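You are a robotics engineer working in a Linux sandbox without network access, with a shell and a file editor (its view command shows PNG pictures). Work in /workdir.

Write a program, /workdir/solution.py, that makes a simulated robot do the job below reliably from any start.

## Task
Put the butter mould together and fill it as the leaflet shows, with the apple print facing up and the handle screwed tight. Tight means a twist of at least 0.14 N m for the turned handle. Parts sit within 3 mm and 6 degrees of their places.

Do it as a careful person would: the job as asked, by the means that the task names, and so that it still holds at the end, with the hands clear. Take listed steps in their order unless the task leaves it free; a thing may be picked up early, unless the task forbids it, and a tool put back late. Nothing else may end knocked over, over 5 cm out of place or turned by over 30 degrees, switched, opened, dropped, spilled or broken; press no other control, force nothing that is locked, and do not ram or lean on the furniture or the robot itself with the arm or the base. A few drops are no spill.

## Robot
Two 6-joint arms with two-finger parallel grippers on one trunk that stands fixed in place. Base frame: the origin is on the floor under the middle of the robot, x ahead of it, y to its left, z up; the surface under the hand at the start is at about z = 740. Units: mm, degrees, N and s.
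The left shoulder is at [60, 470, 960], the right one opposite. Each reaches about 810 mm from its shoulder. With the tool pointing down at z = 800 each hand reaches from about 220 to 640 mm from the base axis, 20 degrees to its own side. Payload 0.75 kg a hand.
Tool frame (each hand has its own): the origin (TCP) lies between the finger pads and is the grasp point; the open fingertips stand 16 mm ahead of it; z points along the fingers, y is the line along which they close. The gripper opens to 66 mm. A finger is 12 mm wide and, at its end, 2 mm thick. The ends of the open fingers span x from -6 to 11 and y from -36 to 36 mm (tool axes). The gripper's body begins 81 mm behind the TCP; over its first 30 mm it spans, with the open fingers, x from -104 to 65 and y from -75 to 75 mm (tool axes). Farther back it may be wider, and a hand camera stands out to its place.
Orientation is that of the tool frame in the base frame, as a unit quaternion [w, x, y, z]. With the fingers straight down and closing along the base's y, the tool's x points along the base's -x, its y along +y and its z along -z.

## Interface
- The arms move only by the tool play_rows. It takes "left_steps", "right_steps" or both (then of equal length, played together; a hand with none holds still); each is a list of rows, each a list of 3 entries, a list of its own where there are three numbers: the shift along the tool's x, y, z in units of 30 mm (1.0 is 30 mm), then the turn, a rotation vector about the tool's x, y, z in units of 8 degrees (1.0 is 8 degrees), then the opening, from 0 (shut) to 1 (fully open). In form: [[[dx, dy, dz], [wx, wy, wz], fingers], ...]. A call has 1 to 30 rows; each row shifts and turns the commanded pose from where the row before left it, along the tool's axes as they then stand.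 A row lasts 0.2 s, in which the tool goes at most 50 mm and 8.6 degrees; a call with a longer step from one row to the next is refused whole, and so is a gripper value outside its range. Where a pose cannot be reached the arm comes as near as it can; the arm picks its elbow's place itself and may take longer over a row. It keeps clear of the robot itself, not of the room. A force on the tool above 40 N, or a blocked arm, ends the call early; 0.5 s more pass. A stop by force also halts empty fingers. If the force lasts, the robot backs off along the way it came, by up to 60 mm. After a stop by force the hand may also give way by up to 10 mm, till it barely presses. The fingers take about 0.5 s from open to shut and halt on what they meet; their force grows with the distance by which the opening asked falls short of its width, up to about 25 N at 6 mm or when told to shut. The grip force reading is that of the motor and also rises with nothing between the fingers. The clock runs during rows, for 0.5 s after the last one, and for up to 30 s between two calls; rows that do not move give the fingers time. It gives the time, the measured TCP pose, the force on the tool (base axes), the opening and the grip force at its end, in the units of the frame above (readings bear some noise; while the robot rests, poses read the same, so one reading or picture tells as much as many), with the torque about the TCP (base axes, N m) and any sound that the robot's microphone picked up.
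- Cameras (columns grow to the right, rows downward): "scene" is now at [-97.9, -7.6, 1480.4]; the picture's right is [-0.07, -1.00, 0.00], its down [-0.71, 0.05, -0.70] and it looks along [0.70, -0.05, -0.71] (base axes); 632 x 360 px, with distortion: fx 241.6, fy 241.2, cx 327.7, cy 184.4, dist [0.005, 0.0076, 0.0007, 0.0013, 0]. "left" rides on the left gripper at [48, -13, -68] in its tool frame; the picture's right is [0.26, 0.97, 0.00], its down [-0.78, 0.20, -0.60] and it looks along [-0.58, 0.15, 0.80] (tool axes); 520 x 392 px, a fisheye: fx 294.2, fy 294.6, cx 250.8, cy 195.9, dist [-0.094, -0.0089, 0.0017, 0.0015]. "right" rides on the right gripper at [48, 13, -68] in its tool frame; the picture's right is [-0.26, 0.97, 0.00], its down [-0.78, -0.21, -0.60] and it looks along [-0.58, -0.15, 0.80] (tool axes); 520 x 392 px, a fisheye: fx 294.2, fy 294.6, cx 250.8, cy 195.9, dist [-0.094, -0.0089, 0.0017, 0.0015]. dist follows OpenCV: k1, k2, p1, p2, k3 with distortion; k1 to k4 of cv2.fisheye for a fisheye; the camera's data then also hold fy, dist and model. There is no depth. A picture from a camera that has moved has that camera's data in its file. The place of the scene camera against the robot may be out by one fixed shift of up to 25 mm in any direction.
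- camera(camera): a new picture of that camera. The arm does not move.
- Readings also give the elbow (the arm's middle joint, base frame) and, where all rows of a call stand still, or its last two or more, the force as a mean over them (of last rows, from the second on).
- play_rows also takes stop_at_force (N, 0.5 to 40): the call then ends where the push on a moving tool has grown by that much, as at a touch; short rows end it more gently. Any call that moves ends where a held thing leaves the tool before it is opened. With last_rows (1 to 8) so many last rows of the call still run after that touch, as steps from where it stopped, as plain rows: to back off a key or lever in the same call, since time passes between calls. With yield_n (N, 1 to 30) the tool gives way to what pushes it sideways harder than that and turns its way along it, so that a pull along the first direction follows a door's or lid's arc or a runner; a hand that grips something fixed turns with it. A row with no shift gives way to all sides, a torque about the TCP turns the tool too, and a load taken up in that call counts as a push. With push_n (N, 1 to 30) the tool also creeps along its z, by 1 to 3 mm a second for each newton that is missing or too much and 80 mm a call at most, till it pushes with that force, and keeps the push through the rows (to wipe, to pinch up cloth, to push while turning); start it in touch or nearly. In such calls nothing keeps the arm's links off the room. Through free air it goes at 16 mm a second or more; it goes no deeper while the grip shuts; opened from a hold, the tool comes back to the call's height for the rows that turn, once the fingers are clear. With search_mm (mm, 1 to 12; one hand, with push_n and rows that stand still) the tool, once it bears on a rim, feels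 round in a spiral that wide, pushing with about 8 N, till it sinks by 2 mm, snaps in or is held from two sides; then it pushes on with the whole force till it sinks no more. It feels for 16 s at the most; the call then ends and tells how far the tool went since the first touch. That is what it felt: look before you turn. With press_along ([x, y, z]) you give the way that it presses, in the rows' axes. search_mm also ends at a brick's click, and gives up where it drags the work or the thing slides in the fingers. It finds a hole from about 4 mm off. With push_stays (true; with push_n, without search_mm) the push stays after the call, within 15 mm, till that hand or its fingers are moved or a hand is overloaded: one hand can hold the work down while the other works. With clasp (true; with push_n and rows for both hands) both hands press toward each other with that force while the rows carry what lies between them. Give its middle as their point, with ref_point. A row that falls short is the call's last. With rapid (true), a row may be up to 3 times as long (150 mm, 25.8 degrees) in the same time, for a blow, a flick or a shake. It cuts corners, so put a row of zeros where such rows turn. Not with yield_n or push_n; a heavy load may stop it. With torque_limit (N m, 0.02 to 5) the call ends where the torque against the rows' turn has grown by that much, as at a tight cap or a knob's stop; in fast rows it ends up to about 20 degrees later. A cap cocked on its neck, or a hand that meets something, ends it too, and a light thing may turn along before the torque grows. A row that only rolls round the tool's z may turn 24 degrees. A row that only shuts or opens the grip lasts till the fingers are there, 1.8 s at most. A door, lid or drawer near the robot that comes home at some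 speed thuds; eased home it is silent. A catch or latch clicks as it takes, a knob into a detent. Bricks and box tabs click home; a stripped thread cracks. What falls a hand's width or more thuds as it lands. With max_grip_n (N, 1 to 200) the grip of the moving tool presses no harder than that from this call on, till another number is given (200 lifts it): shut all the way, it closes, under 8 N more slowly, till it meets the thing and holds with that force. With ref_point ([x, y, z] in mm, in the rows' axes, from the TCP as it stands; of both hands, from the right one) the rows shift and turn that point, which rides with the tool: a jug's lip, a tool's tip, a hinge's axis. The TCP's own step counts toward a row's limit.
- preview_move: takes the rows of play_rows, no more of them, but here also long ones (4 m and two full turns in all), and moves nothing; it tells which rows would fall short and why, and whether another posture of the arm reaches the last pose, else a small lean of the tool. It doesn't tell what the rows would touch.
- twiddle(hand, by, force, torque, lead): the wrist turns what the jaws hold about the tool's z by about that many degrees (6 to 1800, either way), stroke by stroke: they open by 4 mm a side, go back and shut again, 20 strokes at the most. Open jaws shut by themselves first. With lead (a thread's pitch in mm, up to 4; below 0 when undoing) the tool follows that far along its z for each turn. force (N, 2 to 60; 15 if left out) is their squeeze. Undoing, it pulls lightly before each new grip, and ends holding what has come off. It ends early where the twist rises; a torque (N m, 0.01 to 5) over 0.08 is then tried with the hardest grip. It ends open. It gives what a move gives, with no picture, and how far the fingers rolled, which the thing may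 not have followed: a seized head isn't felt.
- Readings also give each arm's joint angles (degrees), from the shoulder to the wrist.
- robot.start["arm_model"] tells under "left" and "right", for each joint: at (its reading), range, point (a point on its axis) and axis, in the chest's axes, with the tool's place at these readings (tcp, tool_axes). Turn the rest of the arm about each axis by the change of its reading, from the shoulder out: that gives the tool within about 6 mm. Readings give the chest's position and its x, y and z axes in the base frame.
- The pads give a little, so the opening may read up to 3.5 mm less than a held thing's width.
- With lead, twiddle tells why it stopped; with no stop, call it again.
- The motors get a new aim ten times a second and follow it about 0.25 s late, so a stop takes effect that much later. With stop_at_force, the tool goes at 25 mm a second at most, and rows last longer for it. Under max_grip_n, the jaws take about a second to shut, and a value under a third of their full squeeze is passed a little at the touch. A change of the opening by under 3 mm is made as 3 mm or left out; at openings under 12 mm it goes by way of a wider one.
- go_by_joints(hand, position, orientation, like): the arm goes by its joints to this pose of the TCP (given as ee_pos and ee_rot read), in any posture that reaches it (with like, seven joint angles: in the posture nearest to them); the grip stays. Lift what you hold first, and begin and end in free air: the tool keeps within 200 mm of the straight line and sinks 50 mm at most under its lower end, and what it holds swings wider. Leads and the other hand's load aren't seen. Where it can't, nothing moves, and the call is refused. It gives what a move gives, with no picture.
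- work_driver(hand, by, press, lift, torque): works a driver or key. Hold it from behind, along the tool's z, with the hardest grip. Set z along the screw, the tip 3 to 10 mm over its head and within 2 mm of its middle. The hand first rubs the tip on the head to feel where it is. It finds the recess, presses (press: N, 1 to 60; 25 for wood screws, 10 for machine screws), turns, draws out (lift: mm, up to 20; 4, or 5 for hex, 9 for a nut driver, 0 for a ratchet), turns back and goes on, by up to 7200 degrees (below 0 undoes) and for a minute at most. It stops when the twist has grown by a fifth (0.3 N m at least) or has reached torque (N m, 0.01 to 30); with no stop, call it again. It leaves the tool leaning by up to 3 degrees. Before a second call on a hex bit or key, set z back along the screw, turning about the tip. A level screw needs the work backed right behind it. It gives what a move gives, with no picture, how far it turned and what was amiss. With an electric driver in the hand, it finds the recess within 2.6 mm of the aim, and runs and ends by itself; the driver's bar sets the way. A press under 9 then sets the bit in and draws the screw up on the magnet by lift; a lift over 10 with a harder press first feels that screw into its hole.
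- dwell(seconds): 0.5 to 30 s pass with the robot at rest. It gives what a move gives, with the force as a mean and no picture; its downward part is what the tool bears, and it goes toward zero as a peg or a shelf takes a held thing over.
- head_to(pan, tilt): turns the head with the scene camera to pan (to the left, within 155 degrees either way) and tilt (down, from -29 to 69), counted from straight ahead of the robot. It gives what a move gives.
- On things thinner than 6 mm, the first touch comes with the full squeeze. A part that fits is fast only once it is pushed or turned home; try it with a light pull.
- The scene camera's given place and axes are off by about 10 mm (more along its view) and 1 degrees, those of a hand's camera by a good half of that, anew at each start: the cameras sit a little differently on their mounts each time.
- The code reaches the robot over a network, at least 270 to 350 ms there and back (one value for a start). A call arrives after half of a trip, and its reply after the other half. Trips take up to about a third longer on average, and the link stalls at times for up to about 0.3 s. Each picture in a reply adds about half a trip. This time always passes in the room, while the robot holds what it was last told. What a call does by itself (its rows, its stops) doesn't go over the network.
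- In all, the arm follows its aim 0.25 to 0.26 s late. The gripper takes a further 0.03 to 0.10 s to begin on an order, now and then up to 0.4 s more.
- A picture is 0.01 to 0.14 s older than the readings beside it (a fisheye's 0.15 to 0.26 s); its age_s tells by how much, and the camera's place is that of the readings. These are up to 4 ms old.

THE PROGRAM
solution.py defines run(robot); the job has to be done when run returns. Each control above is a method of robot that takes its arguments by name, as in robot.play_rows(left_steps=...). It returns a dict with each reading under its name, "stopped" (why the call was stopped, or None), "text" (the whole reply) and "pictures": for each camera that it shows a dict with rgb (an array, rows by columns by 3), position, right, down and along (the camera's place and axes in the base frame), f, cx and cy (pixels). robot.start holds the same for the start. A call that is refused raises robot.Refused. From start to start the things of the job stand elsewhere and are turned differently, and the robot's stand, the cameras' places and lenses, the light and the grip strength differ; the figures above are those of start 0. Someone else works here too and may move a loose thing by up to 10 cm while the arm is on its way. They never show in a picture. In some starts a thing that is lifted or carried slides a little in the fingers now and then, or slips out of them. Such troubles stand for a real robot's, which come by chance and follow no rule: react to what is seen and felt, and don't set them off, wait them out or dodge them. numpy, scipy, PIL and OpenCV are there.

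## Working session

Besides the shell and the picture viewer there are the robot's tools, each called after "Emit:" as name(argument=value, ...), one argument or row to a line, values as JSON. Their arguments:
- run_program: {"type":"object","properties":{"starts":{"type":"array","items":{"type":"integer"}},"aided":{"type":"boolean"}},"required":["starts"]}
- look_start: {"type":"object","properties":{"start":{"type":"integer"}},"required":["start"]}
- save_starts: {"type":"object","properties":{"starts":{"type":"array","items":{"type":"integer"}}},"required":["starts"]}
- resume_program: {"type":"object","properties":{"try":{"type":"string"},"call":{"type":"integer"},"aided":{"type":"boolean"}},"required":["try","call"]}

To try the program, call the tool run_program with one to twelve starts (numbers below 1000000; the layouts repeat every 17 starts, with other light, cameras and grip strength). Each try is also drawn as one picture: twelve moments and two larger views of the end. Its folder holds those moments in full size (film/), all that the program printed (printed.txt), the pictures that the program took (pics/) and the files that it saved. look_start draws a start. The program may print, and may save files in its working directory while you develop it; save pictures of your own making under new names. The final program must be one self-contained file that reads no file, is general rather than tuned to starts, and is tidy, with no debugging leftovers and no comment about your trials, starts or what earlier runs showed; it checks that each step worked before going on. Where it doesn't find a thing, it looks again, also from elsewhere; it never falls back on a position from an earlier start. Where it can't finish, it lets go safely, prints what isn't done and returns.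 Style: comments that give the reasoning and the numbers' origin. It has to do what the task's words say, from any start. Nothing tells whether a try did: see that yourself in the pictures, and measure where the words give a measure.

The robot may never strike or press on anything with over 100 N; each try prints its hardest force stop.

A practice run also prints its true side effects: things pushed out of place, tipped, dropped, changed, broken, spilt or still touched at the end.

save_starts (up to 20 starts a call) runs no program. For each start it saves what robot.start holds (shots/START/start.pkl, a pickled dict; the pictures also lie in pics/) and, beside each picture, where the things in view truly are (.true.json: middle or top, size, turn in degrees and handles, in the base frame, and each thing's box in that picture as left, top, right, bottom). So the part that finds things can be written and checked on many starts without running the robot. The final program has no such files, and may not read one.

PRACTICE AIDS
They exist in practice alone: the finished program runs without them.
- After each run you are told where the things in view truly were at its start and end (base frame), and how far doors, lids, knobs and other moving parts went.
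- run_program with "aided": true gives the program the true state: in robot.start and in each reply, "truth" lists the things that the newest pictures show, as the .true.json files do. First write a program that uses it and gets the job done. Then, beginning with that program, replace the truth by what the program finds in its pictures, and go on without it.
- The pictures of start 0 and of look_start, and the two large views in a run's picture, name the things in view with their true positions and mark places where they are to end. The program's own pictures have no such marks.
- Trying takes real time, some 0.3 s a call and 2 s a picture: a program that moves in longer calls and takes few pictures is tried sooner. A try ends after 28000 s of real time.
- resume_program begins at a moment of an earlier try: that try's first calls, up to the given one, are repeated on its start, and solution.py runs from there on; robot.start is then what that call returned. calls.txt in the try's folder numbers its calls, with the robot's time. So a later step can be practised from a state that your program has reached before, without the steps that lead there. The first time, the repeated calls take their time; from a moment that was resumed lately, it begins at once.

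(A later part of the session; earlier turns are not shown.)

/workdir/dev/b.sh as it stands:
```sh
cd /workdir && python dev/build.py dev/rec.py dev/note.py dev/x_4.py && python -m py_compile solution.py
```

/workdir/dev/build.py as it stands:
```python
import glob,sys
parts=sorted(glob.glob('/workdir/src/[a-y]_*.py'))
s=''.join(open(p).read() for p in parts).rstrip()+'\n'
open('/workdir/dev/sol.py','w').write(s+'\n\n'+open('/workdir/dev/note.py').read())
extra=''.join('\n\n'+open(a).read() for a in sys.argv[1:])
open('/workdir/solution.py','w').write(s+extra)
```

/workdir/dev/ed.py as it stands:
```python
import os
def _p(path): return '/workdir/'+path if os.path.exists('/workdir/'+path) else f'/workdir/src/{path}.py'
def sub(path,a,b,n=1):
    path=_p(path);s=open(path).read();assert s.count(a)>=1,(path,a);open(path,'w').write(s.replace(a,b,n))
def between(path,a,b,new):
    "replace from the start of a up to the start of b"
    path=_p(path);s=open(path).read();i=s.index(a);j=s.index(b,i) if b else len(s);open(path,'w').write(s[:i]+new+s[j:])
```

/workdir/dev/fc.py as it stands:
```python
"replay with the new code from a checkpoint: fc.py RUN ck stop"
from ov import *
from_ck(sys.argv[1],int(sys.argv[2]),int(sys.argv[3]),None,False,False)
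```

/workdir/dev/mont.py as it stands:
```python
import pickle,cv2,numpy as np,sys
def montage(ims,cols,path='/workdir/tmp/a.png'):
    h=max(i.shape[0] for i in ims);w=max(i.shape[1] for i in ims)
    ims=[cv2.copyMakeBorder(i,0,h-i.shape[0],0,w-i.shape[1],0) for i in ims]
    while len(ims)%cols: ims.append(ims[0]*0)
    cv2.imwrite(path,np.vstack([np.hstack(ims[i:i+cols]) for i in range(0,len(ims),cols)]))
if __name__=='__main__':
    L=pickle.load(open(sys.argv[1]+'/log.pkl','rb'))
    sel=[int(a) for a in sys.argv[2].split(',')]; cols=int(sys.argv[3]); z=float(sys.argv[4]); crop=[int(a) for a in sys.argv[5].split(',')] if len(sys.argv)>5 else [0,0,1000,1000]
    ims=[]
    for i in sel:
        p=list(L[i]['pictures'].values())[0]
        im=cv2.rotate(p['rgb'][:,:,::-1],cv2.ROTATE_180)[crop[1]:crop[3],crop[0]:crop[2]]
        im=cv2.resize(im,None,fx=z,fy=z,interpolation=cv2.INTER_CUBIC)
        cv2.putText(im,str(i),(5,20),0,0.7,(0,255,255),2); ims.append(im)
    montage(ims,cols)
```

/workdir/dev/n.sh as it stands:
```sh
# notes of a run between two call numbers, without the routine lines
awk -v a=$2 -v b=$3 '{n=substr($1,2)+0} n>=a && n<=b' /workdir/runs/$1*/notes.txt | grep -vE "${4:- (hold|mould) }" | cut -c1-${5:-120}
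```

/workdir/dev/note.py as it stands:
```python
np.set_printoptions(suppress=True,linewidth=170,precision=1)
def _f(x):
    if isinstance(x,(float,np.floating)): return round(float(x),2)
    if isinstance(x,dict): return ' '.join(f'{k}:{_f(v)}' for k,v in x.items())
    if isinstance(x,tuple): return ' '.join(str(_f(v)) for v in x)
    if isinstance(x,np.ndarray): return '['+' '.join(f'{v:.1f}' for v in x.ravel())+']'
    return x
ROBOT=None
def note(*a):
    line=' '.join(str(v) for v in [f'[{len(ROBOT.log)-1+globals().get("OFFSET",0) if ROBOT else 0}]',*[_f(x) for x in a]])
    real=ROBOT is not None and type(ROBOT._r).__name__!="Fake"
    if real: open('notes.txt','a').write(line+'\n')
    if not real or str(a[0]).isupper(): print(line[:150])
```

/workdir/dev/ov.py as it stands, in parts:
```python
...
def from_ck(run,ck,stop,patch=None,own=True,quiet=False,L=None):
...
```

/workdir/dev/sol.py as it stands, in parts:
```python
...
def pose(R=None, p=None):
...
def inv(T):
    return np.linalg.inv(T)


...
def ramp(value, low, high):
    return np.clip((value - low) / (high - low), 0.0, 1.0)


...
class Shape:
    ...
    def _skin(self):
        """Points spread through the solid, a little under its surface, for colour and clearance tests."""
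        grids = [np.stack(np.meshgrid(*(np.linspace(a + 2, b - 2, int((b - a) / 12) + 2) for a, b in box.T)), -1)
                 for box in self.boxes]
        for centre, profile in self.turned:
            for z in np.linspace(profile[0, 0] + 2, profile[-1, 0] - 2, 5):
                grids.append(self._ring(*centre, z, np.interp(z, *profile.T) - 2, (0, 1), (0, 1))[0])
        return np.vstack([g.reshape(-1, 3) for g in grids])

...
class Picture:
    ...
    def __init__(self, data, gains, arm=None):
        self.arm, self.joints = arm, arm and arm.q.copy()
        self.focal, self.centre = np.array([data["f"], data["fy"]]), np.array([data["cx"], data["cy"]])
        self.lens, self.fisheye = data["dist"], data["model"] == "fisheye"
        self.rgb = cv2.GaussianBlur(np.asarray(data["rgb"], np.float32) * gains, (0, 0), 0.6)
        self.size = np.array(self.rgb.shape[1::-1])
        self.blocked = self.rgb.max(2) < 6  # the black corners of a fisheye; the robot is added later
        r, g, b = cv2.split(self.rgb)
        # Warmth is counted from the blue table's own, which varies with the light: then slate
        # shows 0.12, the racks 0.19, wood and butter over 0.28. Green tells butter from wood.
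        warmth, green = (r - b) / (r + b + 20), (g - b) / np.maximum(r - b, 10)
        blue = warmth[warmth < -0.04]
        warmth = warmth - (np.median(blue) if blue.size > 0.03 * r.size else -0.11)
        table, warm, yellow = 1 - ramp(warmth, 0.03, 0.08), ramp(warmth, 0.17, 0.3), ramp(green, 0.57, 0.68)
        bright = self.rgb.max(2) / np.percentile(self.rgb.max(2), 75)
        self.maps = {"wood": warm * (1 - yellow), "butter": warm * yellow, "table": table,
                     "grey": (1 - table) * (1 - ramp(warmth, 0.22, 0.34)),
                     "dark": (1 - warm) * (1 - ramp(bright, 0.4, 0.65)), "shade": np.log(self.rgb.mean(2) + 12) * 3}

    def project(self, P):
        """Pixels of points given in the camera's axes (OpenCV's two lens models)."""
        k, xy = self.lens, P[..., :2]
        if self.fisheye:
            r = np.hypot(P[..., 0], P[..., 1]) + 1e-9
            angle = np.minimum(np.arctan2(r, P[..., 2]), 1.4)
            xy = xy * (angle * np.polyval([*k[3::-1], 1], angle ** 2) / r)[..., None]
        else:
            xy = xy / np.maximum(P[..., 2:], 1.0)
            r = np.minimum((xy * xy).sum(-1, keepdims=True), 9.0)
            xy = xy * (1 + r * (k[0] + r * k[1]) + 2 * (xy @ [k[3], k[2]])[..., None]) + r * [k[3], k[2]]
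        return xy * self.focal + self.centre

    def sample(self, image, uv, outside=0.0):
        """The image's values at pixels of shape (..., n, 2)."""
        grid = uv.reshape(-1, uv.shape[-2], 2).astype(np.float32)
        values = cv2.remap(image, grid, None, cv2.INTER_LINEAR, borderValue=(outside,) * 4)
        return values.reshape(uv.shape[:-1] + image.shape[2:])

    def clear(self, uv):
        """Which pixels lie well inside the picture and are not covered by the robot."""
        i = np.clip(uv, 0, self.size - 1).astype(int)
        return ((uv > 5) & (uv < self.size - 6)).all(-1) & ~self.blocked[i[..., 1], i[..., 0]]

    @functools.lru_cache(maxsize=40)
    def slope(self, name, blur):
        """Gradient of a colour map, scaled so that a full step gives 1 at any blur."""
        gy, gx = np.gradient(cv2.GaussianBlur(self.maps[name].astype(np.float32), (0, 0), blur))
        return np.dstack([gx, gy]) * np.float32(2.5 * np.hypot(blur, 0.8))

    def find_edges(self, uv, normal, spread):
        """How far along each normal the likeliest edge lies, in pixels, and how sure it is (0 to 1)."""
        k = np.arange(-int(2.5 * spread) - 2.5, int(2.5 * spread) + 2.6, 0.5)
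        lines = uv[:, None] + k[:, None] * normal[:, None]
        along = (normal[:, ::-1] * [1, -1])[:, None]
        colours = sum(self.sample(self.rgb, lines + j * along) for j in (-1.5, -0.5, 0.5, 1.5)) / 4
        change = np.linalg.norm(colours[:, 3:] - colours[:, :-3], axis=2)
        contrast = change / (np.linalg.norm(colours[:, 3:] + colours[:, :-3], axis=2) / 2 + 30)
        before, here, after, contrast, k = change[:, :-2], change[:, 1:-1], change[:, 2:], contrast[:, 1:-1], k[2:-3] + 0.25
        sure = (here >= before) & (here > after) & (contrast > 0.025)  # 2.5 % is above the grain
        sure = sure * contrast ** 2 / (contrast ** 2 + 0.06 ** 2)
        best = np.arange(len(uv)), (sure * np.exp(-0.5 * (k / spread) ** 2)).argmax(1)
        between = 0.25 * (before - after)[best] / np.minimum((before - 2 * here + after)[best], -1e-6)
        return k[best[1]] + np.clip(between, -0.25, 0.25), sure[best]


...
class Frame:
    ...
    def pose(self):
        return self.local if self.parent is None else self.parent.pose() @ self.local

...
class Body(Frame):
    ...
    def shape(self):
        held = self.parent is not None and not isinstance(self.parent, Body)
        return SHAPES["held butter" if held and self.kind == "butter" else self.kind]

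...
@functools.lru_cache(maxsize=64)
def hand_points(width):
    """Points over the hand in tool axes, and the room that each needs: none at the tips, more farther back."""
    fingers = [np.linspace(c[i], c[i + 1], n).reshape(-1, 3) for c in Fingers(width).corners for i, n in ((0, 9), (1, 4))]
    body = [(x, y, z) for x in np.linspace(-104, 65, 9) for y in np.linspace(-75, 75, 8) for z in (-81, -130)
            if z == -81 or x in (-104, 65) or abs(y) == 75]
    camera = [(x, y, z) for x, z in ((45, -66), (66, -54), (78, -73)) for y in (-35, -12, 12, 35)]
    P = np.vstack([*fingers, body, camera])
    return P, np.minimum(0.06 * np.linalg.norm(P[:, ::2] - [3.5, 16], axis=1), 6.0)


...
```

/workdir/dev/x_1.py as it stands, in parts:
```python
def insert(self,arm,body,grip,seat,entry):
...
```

View /workdir/tmp/a.png

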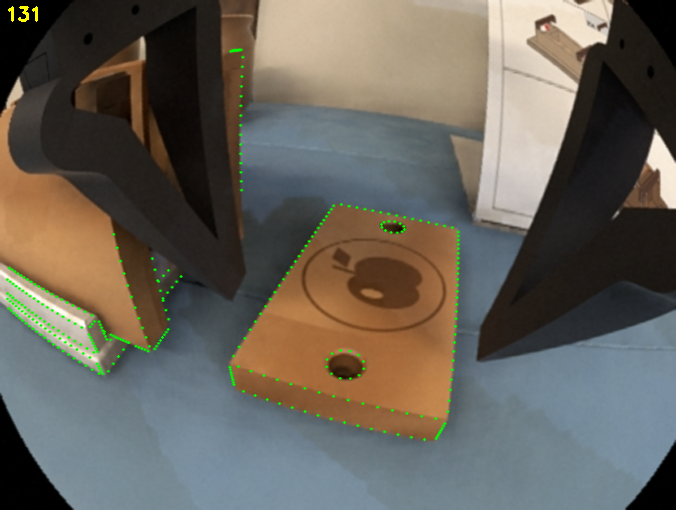

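```bash
cd /workdir/dev; cat > st3.py <<'E'
from ov import *
def patch(G):
    n0=G['note']
    def note(*a):
        if a[0]=='at grip':
            W=G['W'];arm=W.arms[0];T=np.linalg.inv(arm.pose())
            P,need=G['hand_points'](arm.width)
            c=G['clearance'](W,G['apply'](arm.pose(),P));i=np.argsort(c)[:3]
            print('grip',a[1],'model clearance',c[i],P[i].tolist())
            for b in W.bodies:
                if b.kind in('side',):
                    Q=G['apply'](T@b.pose(),b.shape.points);m=(abs(Q[:,0])<45)&(abs(Q[:,1])<85)&(Q[:,2]<-10)
                    if m.any():
                        Q=Q[m];print(b.kind,b.lean,Q[np.argsort(abs(Q[:,1])-0.0*Q[:,2])[:1]],Q[np.argsort(Q[:,2])[:4]].round(0).tolist())
    G['note']=note
    p0=G['Arm'].call
    def call(s,*a,**k): G['W']=s.world;return p0(s,*a,**k)
    G['Arm'].call=call
for ck in (100,126,150): from_ck('043_start66',ck,ck+17,patch)
E
python st3.py
```

```text
grip [  7.9   6.1 -12.   -0.6   1.6   1. ] model clearance [3.8 3.8 4.6] [[-1.3, -34.75, 16.0], [-1.3, -32.75, 16.0], [-17.5, -54.35, -30.0]]
side 0 [[ 44.6 -60.9 -30.8]] [[44.0, -80.0, -35.0], [44.0, -79.0, -34.0], [44.0, -78.0, -34.0], [44.0, -76.0, -34.0]]
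side 0 [[ -6.1 -56.5 -53.6]] [[-7.0, -85.0, -57.0], [-7.0, -84.0, -57.0], [-7.0, -80.0, -57.0], [-7.0, -79.0, -57.0]]
grip [  9.7   5.2 -12.2  -0.5   1.8   0.9] model clearance [3.  3.  3.9] [[-17.5, -54.35, -30.0], [-17.5, -54.35, -30.0], [-15.475, -51.900000000000006, -24.25]]
side 0 [[ 44.5 -60.  -33.7]] [[45.0, -84.0, -40.0], [45.0, -83.0, -40.0], [45.0, -81.0, -40.0], [44.0, -79.0, -38.0]]
side 0 [[ -7.5 -55.7 -53.2]] [[-9.0, -84.0, -57.0], [-9.0, -83.0, -57.0], [-8.0, -80.0, -57.0], [-8.0, -78.0, -57.0]]
grip [  8.4   6.1 -12.   -0.6   1.7   1. ] model clearance [3.9 3.9 4.3] [[-1.3, -34.75, 16.0], [-1.3, -32.75, 16.0], [-17.5, -54.35, -30.0]]
side 0 [[ 44.6 -61.1 -30.6]] [[44.0, -81.0, -35.0], [44.0, -79.0, -34.0], [44.0, -78.0, -34.0], [44.0, -77.0, -34.0]]
side 0 [[ -6.5 -56.6 -53.6]] [[-8.0, -85.0, -57.0], [-8.0, -84.0, -57.0], [-7.0, -80.0, -57.0], [-7.0, -79.0, -57.0]]
grip [ -8.8  -5.9 -11.    0.6  -1.6   1.5] model clearance [3.2 3.4 3.5] [[8.3, 34.75, 16.4], [8.3, 32.85, 16.2], [17.8, 54.35, -30.0]]
side 0 [[-36.3  61.8 -13.1]] [[-44.0, 84.0, -37.0], [-44.0, 83.0, -37.0], [-45.0, 68.0, -36.0], [-45.0, 81.0, -35.0]]
side 0 [[  7.3  57.7 -55.1]] [[9.0, 85.0, -59.0], [8.0, 82.0, -59.0], [8.0, 80.0, -59.0], [8.0, 79.0, -58.0]]
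grip [ -9.   -5.1 -11.2   0.2  -1.4   1.1] model clearance [3.5 3.5 3.7] [[17.8, 54.45, -30.0], [17.8, 54.45, -30.0], [8.3, 32.95, 16.2]]
side 0 [[-36.6  61.  -12.8]] [[-44.0, 85.0, -36.0], [-44.0, 84.0, -36.0], [-44.0, 82.0, -36.0], [-43.0, 80.0, -34.0]]
side 0 [[ 23.8  57.5 -10.1]] [[8.0, 85.0, -58.0], [8.0, 82.0, -58.0], [8.0, 80.0, -58.0], [7.0, 79.0, -58.0]]
grip [ -9.7  -3.8 -11.5   0.4  -1.6   0.6] model clearance [2.9 2.9 4.1] [[17.8, 54.45, -30.0], [17.8, 54.45, -30.0], [8.3, 32.95, 16.2]]
side 0 [[-44.4  59.3 -32.8]] [[-44.0, 83.0, -36.0], [-44.0, 82.0, -36.0], [-44.0, 80.0, -36.0], [-43.0, 85.0, -34.0]]
side 0 [[  5.8  56.2 -53.9]] [[7.0, 85.0, -57.0], [7.0, 83.0, -57.0], [7.0, 80.0, -57.0], [6.0, 79.0, -57.0]]
grip [ -8.2  -4.5 -11.6   0.2  -1.4   0.7] model clearance [3.8 4.  4.4] [[8.3, 32.95, 16.2], [8.3, 34.85, 16.4], [17.8, 54.45, -30.0]]
side 0 [[-37.7  60.2 -12.3]] [[-44.0, 80.0, -33.0], [-43.0, 80.0, -30.0], [-44.0, 68.0, -30.0], [-43.0, 78.0, -29.0]]
side 0 [[ 20.9  57.1 -12.9]] [[6.0, 84.0, -57.0], [5.0, 81.0, -57.0], [5.0, 80.0, -57.0], [5.0, 78.0, -57.0]]
grip [-8.9 -6.5 -9.4  0.6 -1.8  1.9] model clearance [1.8 2.  4.5] [[8.3, 34.75, 16.4], [8.3, 32.85, 16.2], [17.8, 54.35, -30.0]]
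side 0 [[-35.   63.4 -11.1]] [[-44.0, 85.0, -38.0], [-45.0, 70.0, -38.0], [-45.0, 69.0, -38.0], [-45.0, 83.0, -37.0]]
side 0 [[ 23.5  58.5 -12. ]] [[7.0, 82.0, -60.0], [7.0, 81.0, -59.0], [7.0, 80.0, -59.0], [5.0, 65.0, -59.0]]
grip [ -8.4  -5.2 -10.7   0.4  -1.4   1.2] model clearance [2.9 3.  5.2] [[8.3, 32.95, 16.2], [8.3, 34.85, 16.4], [17.8, 54.45, -30.0]]
side 0 [[-37.4  61.8 -13.3]] [[-45.0, 84.0, -37.0], [-45.0, 83.0, -37.0], [-44.0, 81.0, -34.0], [-45.0, 70.0, -34.0]]
side 0 [[ 21.6  57.4 -10.2]] [[5.0, 85.0, -58.0], [4.0, 81.0, -57.0], [4.0, 80.0, -57.0], [4.0, 79.0, -57.0]]
```

```bash
cd /workdir; ls runs/043_start66 runs/043_start66/film | head -60; ls runs/043_start66/pics | sed -n 30,60p
```

```text
runs/043_start66:
calls.txt
ck100.pkl
ck126.pkl
ck150.pkl
ck178.pkl
ck206.pkl
ck229.pkl
ck258.pkl
ck285.pkl
ck312.pkl
ck353.pkl
ck394.pkl
ck429.pkl
ck459.pkl
ck483.pkl
ck524.pkl
ck556.pkl
ck581.pkl
ck60.pkl
ck602.pkl
ck627.pkl
ck639.pkl
ck651.pkl
ck663.pkl
ck686.pkl
ck81.pkl
film
film.png
log.pkl
notes.txt
pics
printed.txt
solution.py

runs/043_start66/film:
00_0s.png
01_44s.png
02_103s.png
03_189s.png
04_316s.png
05_500s.png
06_830s.png
07_1035s.png
08_1293s.png
09_1596s.png
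10_1970s.png
11_2415s.png
038_right.png
041_right.json
041_right.png
043_right.json
043_right.png
046_right.json
046_right.png
048_right.json
048_right.png
051_right.json
051_right.png
053_right.json
053_right.png
056_right.json
056_right.png
060_left.json
060_left.png
063_left.json
063_left.png
065_left.json
065_left.png
068_left.json
068_left.png
070_left.json
070_left.png
073_left.json
073_left.png
075_left.json
075_left.png
078_scene.json
078_scene.png
```

```bash
cd /workdir/dev; cat > /tmp/e.py <<'E'
import sys;sys.path.insert(0,'/workdir/dev')
from ed import *
sub('c_vision','''        self.rgb = cv2.GaussianBlur(np.asarray(data["rgb"], np.float32) * gains, (0, 0), 0.6)
        self.size = np.array(self.rgb.shape[1::-1])
        self.blocked = self.rgb.max(2) < 6  # the black corners of a fisheye; the robot is added later
        r, g, b = cv2.split(self.rgb)
''','''        rgb = cv2.GaussianBlur(np.asarray(data["rgb"], np.float32) * gains, (0, 0), 0.6)
        r, g, b = cv2.split(rgb)
        self.size, bright = np.array(r.shape[::-1]), np.maximum(np.maximum(r, g), b)
        self.blocked = bright < 6  # the black corners of a fisheye; the robot is added later
''')
between('c_vision','        bright = self.rgb.max(2) /','    def project','''        maps = {"wood": warm * (1 - yellow), "butter": warm * yellow, "table": table,
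                "grey": (1 - table) * (1 - ramp(warmth, 0.22, 0.34)),
                "dark": (1 - warm) * (1 - ramp(bright / np.percentile(bright, 75), 0.4, 0.65)),
                "shade": np.log((r + g + b) / 3 + 12) * 3, "rgb": rgb}
        self.maps = {name: np.float16(image) for name, image in maps.items()}  # a survey keeps some twenty pictures

''')
sub('c_vision','''    def sample(self, image, uv, outside=0.0):
        """The image's values at pixels of shape (..., n, 2)."""
        grid = uv.reshape(-1, uv.shape[-2], 2).astype(np.float32)
        values = cv2.remap(image, grid, None, cv2.INTER_LINEAR, borderValue=(outside,) * 4)
''','''    def sample(self, image, uv):
        """The image's values at pixels of shape (..., n, 2); zero outside it."""
        grid = uv.reshape(-1, uv.shape[-2], 2).astype(np.float32)
        values = cv2.remap(np.asarray(image, np.float32), grid, None, cv2.INTER_LINEAR)
''')
sub('c_vision','lru_cache(maxsize=40)','lru_cache(maxsize=12)')
sub('c_vision','''        colours = sum(self.sample(self.rgb, lines + j * along) for j in (-1.5, -0.5, 0.5, 1.5)) / 4
''','''        colours = self.sample(self.maps["rgb"], np.array([lines + j * along for j in (-1.5, -0.5, 0.5, 1.5)])).mean(0)
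''')
E
python /tmp/e.py; grep -n "outside\|\.rgb" ../src/*.py dbg.py | cut -c1-160
```

```text
../src/c_vision.py:49:        """The image's values at pixels of shape (..., n, 2); zero outside it."""
dbg.py:14:    im=pic.rgb[:,:,::-1].copy()*1.15
```

```bash
cd /workdir/dev; sed -i 's/im=pic.rgb\[:,:,::-1\].copy()\*1.15/im=np.float32(pic.rgb if hasattr(pic,"rgb") else pic.maps["rgb"])[:,:,::-1].copy()*1.15/' dbg.py; sh b.sh; time python mem.py 043_start66 70 | tail -8; time python fc.py 043_start66 100 104; sh n.sh 043_start62 190 240 "mould"
```

```text
find 12 base 25 extra 43 rss 285
map_table 61 base 98 extra 40 rss 398
map_table 61 base 97 extra 45 rss 400
gaps 61 base 47 extra 52 rss 401
gaps 61 base 46 extra 37 rss 401
best_transfer 61 base 45 extra 50 rss 401
extra 68
traced 38 rss 401 peak 423
[100] plan print inf None
[100] nearer print inf 7.45 slide left [119.7 8.3 0.0 -0.0 0.0 0.0] 0
skipped 3
[102] confirm print 0.0 [0.0 0.0 0.0 0.0 -0.0 0.0]
[102] TROUBLE the print is not where it was
[190] hold 0.88 [0.7 0.1 -0.4 -0.1 0.1 -0.4]
[194] hold 0.91 [2.1 0.0 -1.5 -0.2 0.2 -0.6]
[194] wait [1.5 -0.8 90.7 -0.4 0.6 1.2]
[197] hold 0.95 [2.4 0.0 -2.5 -0.2 -0.4 -0.6]
[197] hover [0.5 -2.4 76.8 -0.8 -0.3 -0.1]
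[201] hold 0.84 [2.7 0.0 -3.0 -0.1 -0.9 -0.5]
[201] hover [-0.5 -1.2 69.8 -0.2 0.2 0.4]
[202] down 62 [1.3 -1.5 67.8 -0.6 -0.4 0.1] [-2.2 -6.5 0.1]
[203] down 53 [2.4 -1.7 57.4 -0.5 -0.3 -0.0] [-1.3 -5.7 1.2]
[204] down 44 [2.0 1.3 49.6 -0.5 -0.4 0.5] [-5.5 -8.3 3.0]
[205] down 32 [3.7 1.8 36.6 -0.1 -0.6 0.0] [-1.7 2.4 4.5]
[206] down 20 [3.4 1.7 23.1 -0.1 -0.5 -0.1] [-0.3 3.6 2.4]
[207] down 15 [1.6 2.1 16.5 0.2 -0.1 0.3] [-2.6 -3.5 -0.7]
[208] hold 0.0 [2.7 0.0 -3.0 -0.1 -0.9 -0.5]
[208] TROUBLE the end is not seen in the hand
[213] hold 0.0 [2.7 0.0 -3.0 -0.1 -0.9 -0.5]
[218] set down [-2.4 -2.3 0.8 -0.4 0.2 -0.2]
[221] confirm end 0.73 [-0.1 3.0 0.7 0.0 -0.1 2.1]
[227] LOST butter
[227] LOST handle
[227] LOST side
[227] find in side long rack 0.0
[227] find in side long rack 0.0
[227] find in side long rack 0.0
[227] find in side long rack 0.0
[227] find in side long rack 0.0
[227] find in side long rack 0.0
[227] tumble side 0.32 [371.7 12.2 797.4] [17.3 18.9 104.7]
[227] tumble side 0.32 [415.8 -38.4 806.3] [77.7 25.2 -37.3]
[227] tumble side 0.3 [376.5 14.1 804.9] [3.6 -0.2 107.9]
[227] tumble side 0.29 [360.8 4.7 807.9] [28.8 39.6 101.1]
[227] tumble side 0.29 [362.5 8.8 802.4] [39.1 56.9 91.9]
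[227] find ['side'] 0.77 [372.0 12.3 795.6]
[227] find ['butter'] 0.92 [333.4 -190.3 760.0]
[227] find ['handle'] 0.83 [464.2 -58.2 756.7]
[227] plan side 0.98 left [20.5 -0.0 64.0 -180.0 0.0 0.0] -12
[230] confirm side 0.91 [0.9 -0.2 -1.0 -0.2 0.0 0.2]
[232] confirm side 0.94 [-0.3 2.1 -0.3 -0.2 -0.0 0.5]
[235] at grip [0.7 1.3 -0.0 0.0 0.2 -0.3]
real	0m22.742s
user	0m27.339s
sys	0m0.351s

real	0m4.216s
user	0m4.222s
sys	0m0.179s
```

```bash
cd /workdir/dev; python ov.py 043_start62 197,201,208,213,223,227 0.9; grep -E "find|plan" ../runs/043_start62/notes.txt | head -20
```

```text
[11] find ['base'] 0.7 [460.5 51.9 757.0]
[60] find ['long rack', 'side', 'side'] 0.83 [602.5 350.8 749.4]
[60] find ['short rack', 'end', 'end'] 0.9 [609.0 -195.3 749.3]
[60] find ['butter'] 0.94 [332.2 -190.9 760.0]
[60] find ['print'] 0.89 [462.2 320.5 746.7]
[60] find ['press'] 0.86 [471.3 499.5 755.5]
[60] find ['clamp'] 0.91 [583.2 -397.4 758.7]
[60] find ['clamp'] 0.88 [681.1 -325.2 758.7]
[60] find ['handle'] 0.92 [463.2 -59.7 756.7]
[60] find ['slate'] 0.94 [460.0 -168.4 743.5]
[83] plan print 0.0 left [3.5 0.0 18.5 0.0 180.0 0.0] 0
[109] plan side 0.21 left [-20.5 0.0 64.0 0.0 180.0 0.0] 0
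[143] plan side 0.0 left [20.5 -0.0 64.0 -180.0 0.0 0.0] 0
[171] plan end 2.67 right [0.0 7.0 66.6 110.4 -110.4 29.6] -15
[227] find in side long rack 0.0
[227] find in side long rack 0.0
[227] find in side long rack 0.0
[227] find in side long rack 0.0
[227] find in side long rack 0.0
[227] find in side long rack 0.0
```

View /workdir/tmp/a.png

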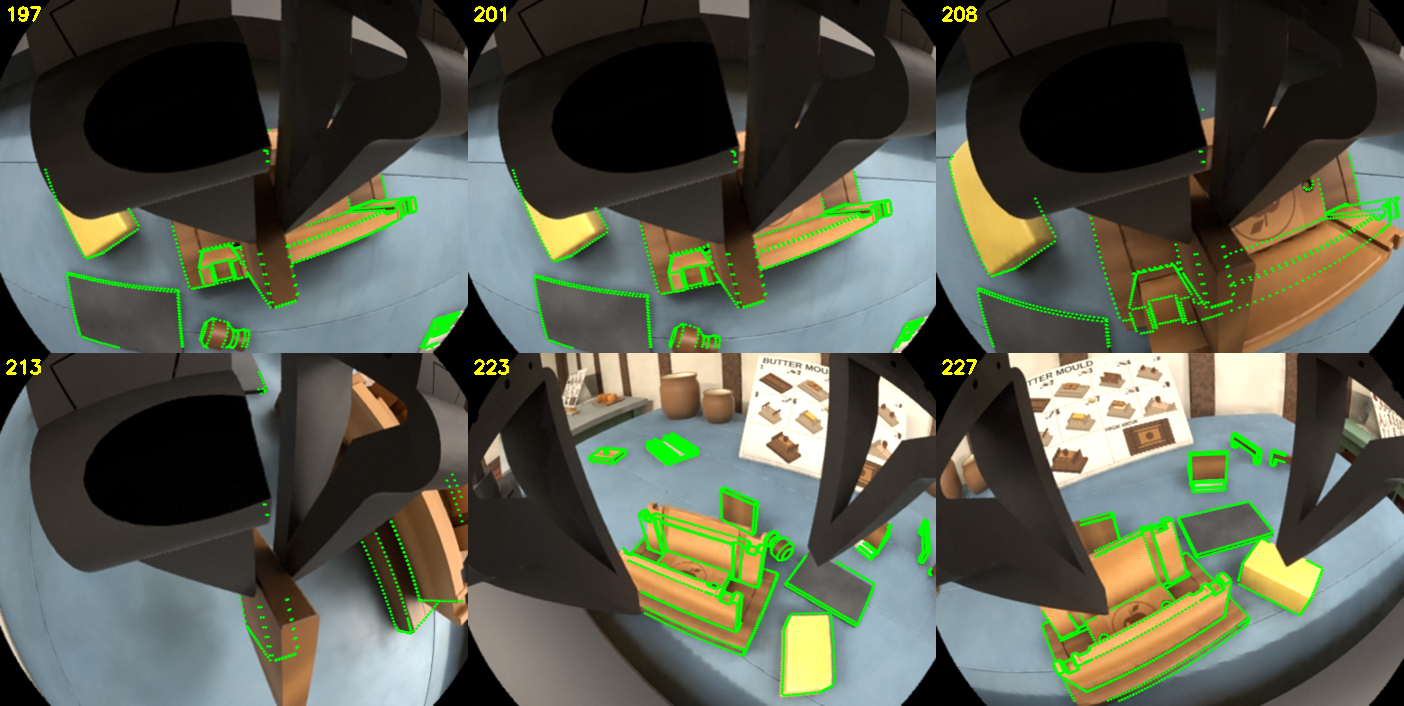

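```bash
cd /workdir/dev; cat > rec.py <<'E'
import pickle as _pickle
def _packed(r):
    r=dict(r)
    if r.get('pictures'):
        r['pictures']={k:{**p,'rgb':cv2.imencode('.png',np.asarray(p['rgb']))[1]} for k,p in r['pictures'].items()}
    return r
class Recorder:
    def __init__(s,robot):
        s._r=robot;s.start=robot.start;s.Refused=robot.Refused;s.pack=dict if type(robot).__name__=='Fake' else _packed
        s.log=[('start',{},s.pack(robot.start))];s.truth=robot.start.get('truth')
    def __getattr__(s,name):
        f=getattr(s._r,name)
        def g(**kw):
            r=f(**kw);s.log.append((name,kw,s.pack(r)))
            if r.get('truth'): s.truth=r['truth']
            return r
        return g
    def dump(s):
        import resource
        note('memory',resource.getrusage(0).ru_maxrss>>10)
        _pickle.dump(s.log,open('log.pkl','wb'))
E
sh b.sh
```

```text
(no output)
```

Emit:
run_program(
  starts=[100,85,84,87,88,89,90,91,92,93],
)

```text
start 100: the program ran to its end; ended at 2041 s after 610 calls; force stops 0; side effects: none; picture: runs/044_start100/film.png
truly, at the start (base frame, mm): mould base middle [488.0, 69.0, 756.0], turned -88.0 degrees; apple print board middle [632.0, 210.0, 746.0], turned -5.0 degrees; grooved side middle [588.0, 354.0, 786.0], turned -92.0 degrees; end board middle [530.0, -111.0, 781.0], turned -3.0 degrees; mould clamp middle [592.0, -226.0, 759.0], turned -22.0 degrees; grooved side middle [644.0, 352.0, 786.0], turned 88.0 degrees; end board middle [582.0, -113.0, 781.0], turned -3.0 degrees; mould clamp middle [477.0, -364.0, 759.0], turned -74.0 degrees; butter block middle [312.0, -28.0, 762.0], turned -172.0 degrees; pressing board middle [333.0, 415.0, 755.0], turned -100.0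 degrees; turned handle middle [650.0, -330.0, 757.0], turned -50.0 degrees; butter slate middle [445.0, -170.0, 743.0], turned -90.0 degrees; short rack middle [556.0, -112.0, 750.0], turned -93.0 degrees; long rack middle [616.0, 353.0, 750.0], turned -92.0 degrees
truly, at the end (base frame, mm): mould base middle [292.0, -40.0, 756.0], turned -92.0 degrees; apple print board middle [293.0, -40.0, 770.0], turned -92.0 degrees; grooved side middle [256.0, -39.0, 792.0], turned -92.0 degrees; end board middle [291.0, -96.0, 797.0], turned 88.0 degrees; mould clamp middle [290.0, -113.0, 824.0], turned 88.0 degrees; grooved side middle [328.0, -41.0, 792.0], turned 88.0 degrees; end board middle [295.0, 18.0, 797.0], turned -92.0 degrees; mould clamp middle [295.0, 35.0, 824.0], turned -92.0 degrees; butter block middle [293.0, -39.0, 798.0], turned -92.0 degrees; pressing board middle [292.0, -39.0, 835.0], turned 86.0 degrees; turned handle middle [292.0, -39.0, 857.0], turned -87.0 degrees
[117] TROUBLE the print is not where it was
[125] LOST print
[139] TROUBLE the print is not where it was
[147] LOST print
[190] TROUBLE stopped in row 3 (left hand): the held thing left the tool; the commanded pose is now the measured one
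[199] LOST long rack
[226] AGAIN side [-2.4 -1.3 4.9 0.1 2.6 -0.2]
[270] AGAIN side [1.8 0.9 5.2 -0.5 -2.7 0.0]
[413] AGAIN clamp [1.0 -1.1 6.4 -0.4 -0.4 0.2]
[434] TROUBLE the butter is not where it was
[442] LOST butter
The mould is put together and filled, and its handle is tight.

start 85: the program ran to its end; ended at 1827 s after 555 calls; force stops 0; side effects: none; picture: runs/044_start85/film.png
truly, at the start (base frame, mm): mould base middle [554.0, -38.0, 756.0], turned 99.0 degrees; apple print board middle [392.0, 120.0, 746.0], turned 152.0 degrees; grooved side middle [603.0, 261.0, 786.0], turned -103.0 degrees; end board middle [534.0, -257.0, 781.0], turned -22.0 degrees; mould clamp middle [594.0, -395.0, 759.0], turned -104.0 degrees; grooved side middle [658.0, 248.0, 786.0], turned 77.0 degrees; end board middle [583.0, -276.0, 781.0], turned -22.0 degrees; mould clamp middle [573.0, -486.0, 759.0], turned 89.0 degrees; butter block middle [359.0, -119.0, 762.0], turned 78.0 degrees; pressing board middle [484.0, 362.0, 755.0], turned -132.0 degrees; turned handle middle [660.0, -269.0, 757.0], turned -129.0 degrees; butter slate middle [445.0, -270.0, 743.0], turned -90.0 degrees; short rack middle [559.0, -267.0, 750.0], turned -112.0 degrees
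truly, at the end (base frame, mm): mould base middle [299.0, -39.0, 756.0], turned -75.0 degrees; apple print board middle [298.0, -39.0, 770.0], turned 105.0 degrees; grooved side middle [264.0, -48.0, 792.0], turned -76.0 degrees; end board middle [284.0, 16.0, 797.0], turned -76.0 degrees; mould clamp middle [317.0, -110.0, 824.0], turned 104.0 degrees; grooved side middle [333.0, -30.0, 792.0], turned 104.0 degrees; end board middle [313.0, -94.0, 797.0], turned 104.0 degrees; mould clamp middle [280.0, 33.0, 824.0], turned 104.0 degrees; pressing board middle [298.0, -38.0, 835.0], turned -78.0 degrees; turned handle middle [298.0, -38.0, 857.0], turned 91.0 degrees
[88] TROUBLE stopped in row 28 (right hand): the held thing left the tool; the commanded pose is now the measured one
[96] LOST base
[98] TROUBLE the base is not where it was
[106] LOST base
[205] AGAIN side [-1.4 -1.7 6.0 -0.0 2.7 0.1]
The mould is put together and filled, and its handle is tight.

start 84: the program ran to its end; ended at 1937 s after 598 calls; force stops 0; side effects: none; picture: runs/044_start84/film.png
truly, at the start (base frame, mm): mould base middle [360.0, 108.0, 756.0], turned -65.0 degrees; apple print board middle [593.0, 12.0, 746.0], turned 72.0 degrees; grooved side middle [594.0, 250.0, 786.0], turned -86.0 degrees; end board middle [563.0, -192.0, 781.0], turned 3.0 degrees; mould clamp middle [664.0, -153.0, 759.0], turned 176.0 degrees; grooved side middle [650.0, 254.0, 786.0], turned 94.0 degrees; end board middle [614.0, -189.0, 781.0], turned 3.0 degrees; mould clamp middle [638.0, -308.0, 759.0], turned -122.0 degrees; butter block middle [376.0, -377.0, 762.0], turned -62.0 degrees; pressing board middle [491.0, 482.0, 755.0], turned -158.0 degrees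; turned handle middle [485.0, -333.0, 757.0], turned 123.0 degrees; butter slate middle [445.0, -170.0, 743.0], turned -90.0 degrees; long rack middle [622.0, 252.0, 750.0], turned -86.0 degrees; short rack middle [589.0, -190.0, 750.0], turned -87.0 degrees
truly, at the end (base frame, mm): mould base middle [309.0, -21.0, 756.0], turned -75.0 degrees; grooved side middle [275.0, -30.0, 792.0], turned -76.0 degrees; end board middle [323.0, -76.0, 797.0], turned 104.0 degrees; mould clamp middle [291.0, 51.0, 824.0], turned 104.0 degrees; grooved side middle [344.0, -12.0, 792.0], turned 104.0 degrees; end board middle [295.0, 34.0, 797.0], turned -76.0 degrees; mould clamp middle [328.0, -93.0, 824.0], turned 104.0 degrees; pressing board middle [309.0, -22.0, 835.0], turned 102.0 degrees; turned handle middle [309.0, -22.0, 857.0], turned -78.0 degrees
[72] TROUBLE stopped in row 18 (left hand): the held thing left the tool; the commanded pose is now the measured one
[103] WEDGED 0.0 5.1
[175] TROUBLE stopped in row 18 (left hand): the held thing left the tool; the commanded pose is now the measured one
[213] AGAIN side [1.4 1.3 4.2 0.2 -2.8 -0.1]
[422] TROUBLE stopped in row 5 (left hand): the held thing left the tool; the commanded pose is now the measured one
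[449] TROUBLE stopped in row 1 (left hand): the held thing left the tool; the commanded pose is now the measured one
The mould is put together and filled, and its handle is tight.

start 87: the program ran to its end; ended at 1674 s after 515 calls; force stops 0; side effects: none; picture: runs/044_start87/film.png
truly, at the start (base frame, mm): mould base middle [552.0, 33.0, 756.0], turned -169.0 degrees; apple print board middle [331.0, 20.0, 746.0], turned 58.0 degrees; grooved side middle [542.0, 339.0, 786.0], turned -66.0 degrees; end board middle [548.0, -178.0, 781.0], turned 3.0 degrees; mould clamp middle [662.0, -231.0, 759.0], turned 15.0 degrees; grooved side middle [592.0, 363.0, 786.0], turned 114.0 degrees; end board middle [600.0, -176.0, 781.0], turned 3.0 degrees; mould clamp middle [639.0, -389.0, 759.0], turned 39.0 degrees; butter block middle [362.0, -192.0, 766.0], turned 37.0 degrees; pressing board middle [402.0, 300.0, 755.0], turned 23.0 degrees; turned handle middle [537.0, -388.0, 757.0], turned -117.0 degrees; butter slate middle [446.0, -161.0, 743.0], turned -75.0 degrees; short rack middle [574.0, -177.0, 750.0], turned -87.0 degrees
truly, at the end (base frame, mm): mould base middle [329.0, -15.0, 756.0], turned -179.0 degrees; grooved side middle [330.0, -51.0, 792.0], turned 0.0 degrees; end board middle [273.0, -15.0, 797.0], turned -179.0 degrees; mould clamp middle [404.0, -14.0, 824.0], turned 1.0 degrees; grooved side middle [329.0, 21.0, 792.0], turned -180.0 degrees; end board middle [387.0, -14.0, 797.0], turned 1.0 degrees; mould clamp middle [256.0, -15.0, 824.0], turned -179.0 degrees; pressing board middle [330.0, -14.0, 835.0], turned 178.0 degrees; turned handle middle [330.0, -14.0, 857.0], turned -177.0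 degrees
The mould is put together and filled, and its handle is tight.

start 88: the program ran to its end; ended at 1622 s after 493 calls; force stops 0; side effects: none; picture: runs/044_start88/film.png
truly, at the start (base frame, mm): mould base middle [370.0, 253.0, 756.0], turned 21.0 degrees; apple print board middle [551.0, 85.0, 746.0], turned 37.0 degrees; grooved side middle [554.0, 327.0, 786.0], turned -89.0 degrees; end board middle [535.0, -19.0, 781.0], turned -11.0 degrees; mould clamp middle [526.0, -262.0, 759.0], turned 173.0 degrees; grooved side middle [610.0, 327.0, 786.0], turned 91.0 degrees; end board middle [586.0, -29.0, 781.0], turned -11.0 degrees; mould clamp middle [605.0, -275.0, 759.0], turned -13.0 degrees; butter block middle [455.0, -332.0, 762.0], turned 89.0 degrees; pressing board middle [483.0, 482.0, 755.0], turned 104.0 degrees; turned handle middle [608.0, -121.0, 757.0], turned 170.0 degrees; butter slate middle [445.0, -170.0, 743.0], turned -90.0 degrees; short rack middle [560.0, -24.0, 750.0], turned -101.0 degrees; long rack middle [582.0, 327.0, 750.0], turned -89.0 degrees
truly, at the end (base frame, mm): mould base middle [302.0, -28.0, 756.0], turned 107.0 degrees; grooved side middle [268.0, -38.0, 792.0], turned -73.0 degrees; end board middle [318.0, -82.0, 797.0], turned 107.0 degrees; mould clamp middle [281.0, 44.0, 824.0], turned -73.0 degrees; grooved side middle [336.0, -17.0, 792.0], turned 106.0 degrees; end board middle [286.0, 27.0, 797.0], turned -73.0 degrees; mould clamp middle [323.0, -98.0, 824.0], turned 107.0 degrees; pressing board middle [302.0, -27.0, 835.0], turned -75.0 degrees; turned handle middle [302.0, -27.0, 857.0], turned -67.0 degrees
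[143] AGAIN side [-1.8 -1.0 4.8 0.4 2.7 0.2]
The mould is put together and filled, and its handle is tight.

start 89: the program ran to its end; ended at 1468 s after 456 calls; force stops 0; side effects: none; picture: runs/044_start89/film.png
truly, at the start (base frame, mm): mould base middle [374.0, 115.0, 756.0], turned 38.0 degrees; apple print board middle [436.0, 331.0, 746.0], turned 19.0 degrees; grooved side middle [559.0, 313.0, 786.0], turned -107.0 degrees; end board middle [569.0, -162.0, 781.0], turned -9.0 degrees; mould clamp middle [604.0, -282.0, 759.0], turned -179.0 degrees; grooved side middle [613.0, 297.0, 786.0], turned 73.0 degrees; end board middle [620.0, -170.0, 781.0], turned -9.0 degrees; mould clamp middle [570.0, 24.0, 759.0], turned 131.0 degrees; butter block middle [249.0, -219.0, 762.0], turned 20.0 degrees; pressing board middle [439.0, 455.0, 755.0], turned 47.0 degrees; turned handle middle [734.0, -342.0, 757.0], turned 97.0 degrees; butter slate middle [445.0, -170.0, 743.0], turned -90.0 degrees; short rack middle [595.0, -166.0, 750.0], turned -99.0 degrees; long rack middle [586.0, 305.0, 750.0], turned -107.0 degrees; leaflet middle [770.0, -39.0, 873.0], turned -85.0 degrees
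truly, at the end (base frame, mm): mould base middle [328.0, 5.0, 756.0], turned 166.0 degrees; grooved side middle [319.0, -29.0, 792.0], turned -15.0 degrees; end board middle [274.0, 20.0, 797.0], turned -15.0 degrees; mould clamp middle [257.0, 24.0, 824.0], turned 165.0 degrees; grooved side middle [337.0, 40.0, 792.0], turned 165.0 degrees; end board middle [384.0, -9.0, 797.0], turned -15.0 degrees; mould clamp middle [400.0, -13.0, 824.0], turned 165.0 degrees; pressing board middle [328.0, 6.0, 835.0], turned 164.0 degrees; turned handle middle [328.0, 6.0, 857.0], turned -175.0 degrees
The mould is put together and filled, and its handle is tight.

start 90: the program ran to its end; ended at 1633 s after 513 calls; force stops 0; side effects: none; picture: runs/044_start90/film.png
truly, at the start (base frame, mm): mould base middle [434.0, 87.0, 756.0], turned 129.0 degrees; apple print board middle [656.0, 431.0, 746.0], turned 88.0 degrees; grooved side middle [533.0, 359.0, 786.0], turned -95.0 degrees; end board middle [541.0, -102.0, 781.0], turned -7.0 degrees; mould clamp middle [725.0, -333.0, 759.0], turned -173.0 degrees; grooved side middle [589.0, 354.0, 786.0], turned 85.0 degrees; end board middle [592.0, -108.0, 781.0], turned -7.0 degrees; mould clamp middle [586.0, -230.0, 759.0], turned 153.0 degrees; butter block middle [440.0, -175.0, 769.0], turned -142.0 degrees; pressing board middle [305.0, 395.0, 755.0], turned -15.0 degrees; turned handle middle [457.0, -315.0, 757.0], turned 68.0 degrees; butter slate middle [452.0, -131.0, 743.0], turned -79.0 degrees; short rack middle [566.0, -105.0, 750.0], turned -97.0 degrees; long rack middle [561.0, 356.0, 750.0], turned -95.0 degrees
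truly, at the end (base frame, mm): mould base middle [301.0, -37.0, 756.0], turned 105.0 degrees; apple print board middle [301.0, -37.0, 770.0], turned 105.0 degrees; grooved side middle [336.0, -28.0, 792.0], turned 105.0 degrees; end board middle [316.0, -92.0, 797.0], turned -75.0 degrees; mould clamp middle [320.0, -109.0, 824.0], turned -75.0 degrees; grooved side middle [266.0, -46.0, 792.0], turned -75.0 degrees; end board middle [287.0, 18.0, 797.0], turned -75.0 degrees; mould clamp middle [282.0, 34.0, 824.0], turned 105.0 degrees; pressing board middle [301.0, -38.0, 835.0], turned -77.0 degrees; turned handle middle [301.0, -38.0, 857.0], turned 110.0 degrees
The mould is put together and filled, and its handle is tight.

start 91: the program ran to its end; ended at 1803 s after 545 calls; force stops 0; side effects: none; picture: runs/044_start91/film.png
truly, at the start (base frame, mm): mould base middle [460.0, -33.0, 756.0], turned 32.0 degrees; apple print board middle [253.0, 92.0, 746.0], turned 127.0 degrees; grooved side middle [592.0, 199.0, 786.0], turned -95.0 degrees; end board middle [549.0, -265.0, 781.0], turned 7.0 degrees; mould clamp middle [657.0, -200.0, 759.0], turned -178.0 degrees; grooved side middle [648.0, 194.0, 786.0], turned 85.0 degrees; end board middle [600.0, -259.0, 781.0], turned 7.0 degrees; mould clamp middle [284.0, -337.0, 759.0], turned 25.0 degrees; butter block middle [363.0, -214.0, 767.0], turned 161.0 degrees; pressing board middle [297.0, 314.0, 755.0], turned 173.0 degrees; turned handle middle [606.0, -398.0, 757.0], turned 176.0 degrees; butter slate middle [437.0, -258.0, 743.0], turned -81.0 degrees; short rack middle [574.0, -262.0, 750.0], turned -83.0 degrees; long rack middle [620.0, 196.0, 750.0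], turned -95.0 degrees
truly, at the end (base frame, mm): mould base middle [380.0, -33.0, 756.0], turned 136.0 degrees; grooved side middle [355.0, -60.0, 792.0], turned -45.0 degrees; end board middle [339.0, 6.0, 797.0], turned -44.0 degrees; mould clamp middle [432.0, -86.0, 824.0], turned 135.0 degrees; grooved side middle [405.0, -8.0, 792.0], turned 135.0 degrees; end board middle [420.0, -74.0, 797.0], turned -44.0 degrees; mould clamp middle [326.0, 18.0, 824.0], turned -45.0 degrees; butter block middle [380.0, -33.0, 798.0], turned -44.0 degrees; pressing board middle [379.0, -34.0, 835.0], turned -47.0 degrees; turned handle middle [379.0, -34.0, 857.0], turned -29.0 degrees
The mould is put together and filled, and its handle is tight.

start 92: the program ran to its end; ended at 1783 s after 543 calls; force stops 0; side effects: none; picture: runs/044_start92/film.png
truly, at the start (base frame, mm): mould base middle [457.0, 144.0, 756.0], turned -99.0 degrees; apple print board middle [321.0, 310.0, 746.0], turned -86.0 degrees; grooved side middle [573.0, 309.0, 786.0], turned -90.0 degrees; end board middle [563.0, -101.0, 781.0], turned 7.0 degrees; mould clamp middle [603.0, 51.0, 759.0], turned -168.0 degrees; grooved side middle [629.0, 309.0, 786.0], turned 90.0 degrees; end board middle [614.0, -95.0, 781.0], turned 7.0 degrees; mould clamp middle [711.0, -225.0, 759.0], turned -119.0 degrees; butter block middle [434.0, -209.0, 762.0], turned -80.0 degrees; pressing board middle [728.0, 398.0, 755.0], turned 18.0 degrees; turned handle middle [450.0, -316.0, 757.0], turned 92.0 degrees; butter slate middle [445.0, -70.0, 743.0], turned -90.0 degrees; long rack middle [601.0, 309.0, 750.0], turned -90.0 degrees
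truly, at the end (base frame, mm): mould base middle [292.0, -17.0, 756.0], turned -90.0 degrees; grooved side middle [257.0, -16.0, 792.0], turned -91.0 degrees; end board middle [292.0, -74.0, 797.0], turned -91.0 degrees; mould clamp middle [294.0, 57.0, 824.0], turned -91.0 degrees; grooved side middle [328.0, -17.0, 792.0], turned 89.0 degrees; end board middle [294.0, 40.0, 797.0], turned -91.0 degrees; mould clamp middle [292.0, -90.0, 824.0], turned 89.0 degrees; pressing board middle [293.0, -16.0, 835.0], turned -93.0 degrees; turned handle middle [293.0, -16.0, 857.0], turned -87.0 degrees
The mould is put together and filled, and its handle is tight.

start 93: the program ran to its end; ended at 1815 s after 541 calls; force stops 0; side effects: none; picture: runs/044_start93/film.png
truly, at the start (base frame, mm): mould base middle [530.0, 20.0, 756.0], turned 6.0 degrees; apple print board middle [522.0, 208.0, 746.0], turned -15.0 degrees; grooved side middle [582.0, 352.0, 786.0], turned -86.0 degrees; end board middle [545.0, -143.0, 781.0], turned -26.0 degrees; mould clamp middle [655.0, -282.0, 759.0], turned 58.0 degrees; grooved side middle [638.0, 356.0, 786.0], turned 94.0 degrees; end board middle [592.0, -166.0, 781.0], turned -26.0 degrees; mould clamp middle [438.0, -339.0, 759.0], turned 124.0 degrees; butter block middle [308.0, 39.0, 762.0], turned 122.0 degrees; pressing board middle [272.0, 292.0, 755.0], turned -131.0 degrees; turned handle middle [475.0, -415.0, 757.0], turned 61.0 degrees; butter slate middle [445.0, -170.0, 743.0], turned -90.0 degrees; short rack middle [568.0, -154.0, 750.0], turned -116.0 degrees
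truly, at the end (base frame, mm): mould base middle [343.0, 1.0, 756.0], turned -45.0 degrees; apple print board middle [343.0, 1.0, 770.0], turned -45.0 degrees; grooved side middle [318.0, -25.0, 792.0], turned -45.0 degrees; end board middle [303.0, 41.0, 797.0], turned -45.0 degrees; mould clamp middle [395.0, -53.0, 824.0], turned 135.0 degrees; grooved side middle [369.0, 26.0, 792.0], turned 134.0 degrees; end board middle [383.0, -41.0, 797.0], turned -45.0 degrees; mould clamp middle [291.0, 53.0, 824.0], turned 135.0 degrees; butter block middle [344.0, 1.0, 798.0], turned 135.0 degrees; pressing board middle [343.0, 0.0, 835.0], turned -48.0 degrees; turned handle middle [343.0, 0.0, 857.0], turned 134.0 degrees
[167] AGAIN side [-6.7 0.2 5.1 0.0 3.3 -0.0]
[210] AGAIN side [3.1 -0.2 5.3 0.3 -3.2 0.1]
[258] TROUBLE the end is not seen in its seat
The mould is put together and filled, and its handle is tight.
```

```bash
cd /workdir/runs; for d in 044_*; do echo $d $(grep memory $d/notes.txt); grep -E "twist" $d/notes.txt | tail -2 | cut -c1-120; done; grep -c stroke 044_*/notes.txt
```

```text
044_start100 [610] memory 281
[599] twist 17.01 [6.7 18.4 20.4 20.4 24.3 26.3 26.2 34.6]
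044_start84 [598] memory 344
[587] twist 19.3 [4.9 20.7 21.5 23.8 28.2 26.9 25.6 28.3]
044_start85 [555] memory 409
[544] twist 8.71 [5.1 -0.2 7.3 24.6 23.9 26.4 51.4]
044_start87 [515] memory 425
[504] twist 1.7 [-1.1 12.3 23.3 25.4 26.3 25.3 28.2 31.1]
044_start88 [493] memory 275
[482] twist 2.38 [4.8 20.9 19.1 24.7 25.8 30.9]
044_start89 [456] memory 270
[444] twist -8.92 [8.9 14.5 25.0 30.2]
044_start90 [513] memory 284
[501] twist -18.74 [8.0 7.7 9.7 28.2 31.6]
044_start91 [545] memory 286
[534] twist 24.2 [7.8 17.7 25.6 30.8]
044_start92 [543] memory 283
[531] twist 14.11 [1.7 10.0 26.6 32.6]
044_start93 [541] memory 398
[529] twist 3.97 [2.8 3.9 11.0 27.7 29.6 34.7]
044_start100/notes.txt:4
044_start84/notes.txt:4
044_start85/notes.txt:4
044_start87/notes.txt:4
044_start88/notes.txt:4
044_start89/notes.txt:4
044_start90/notes.txt:4
044_start91/notes.txt:4
044_start92/notes.txt:4
044_start93/notes.txt:4
```

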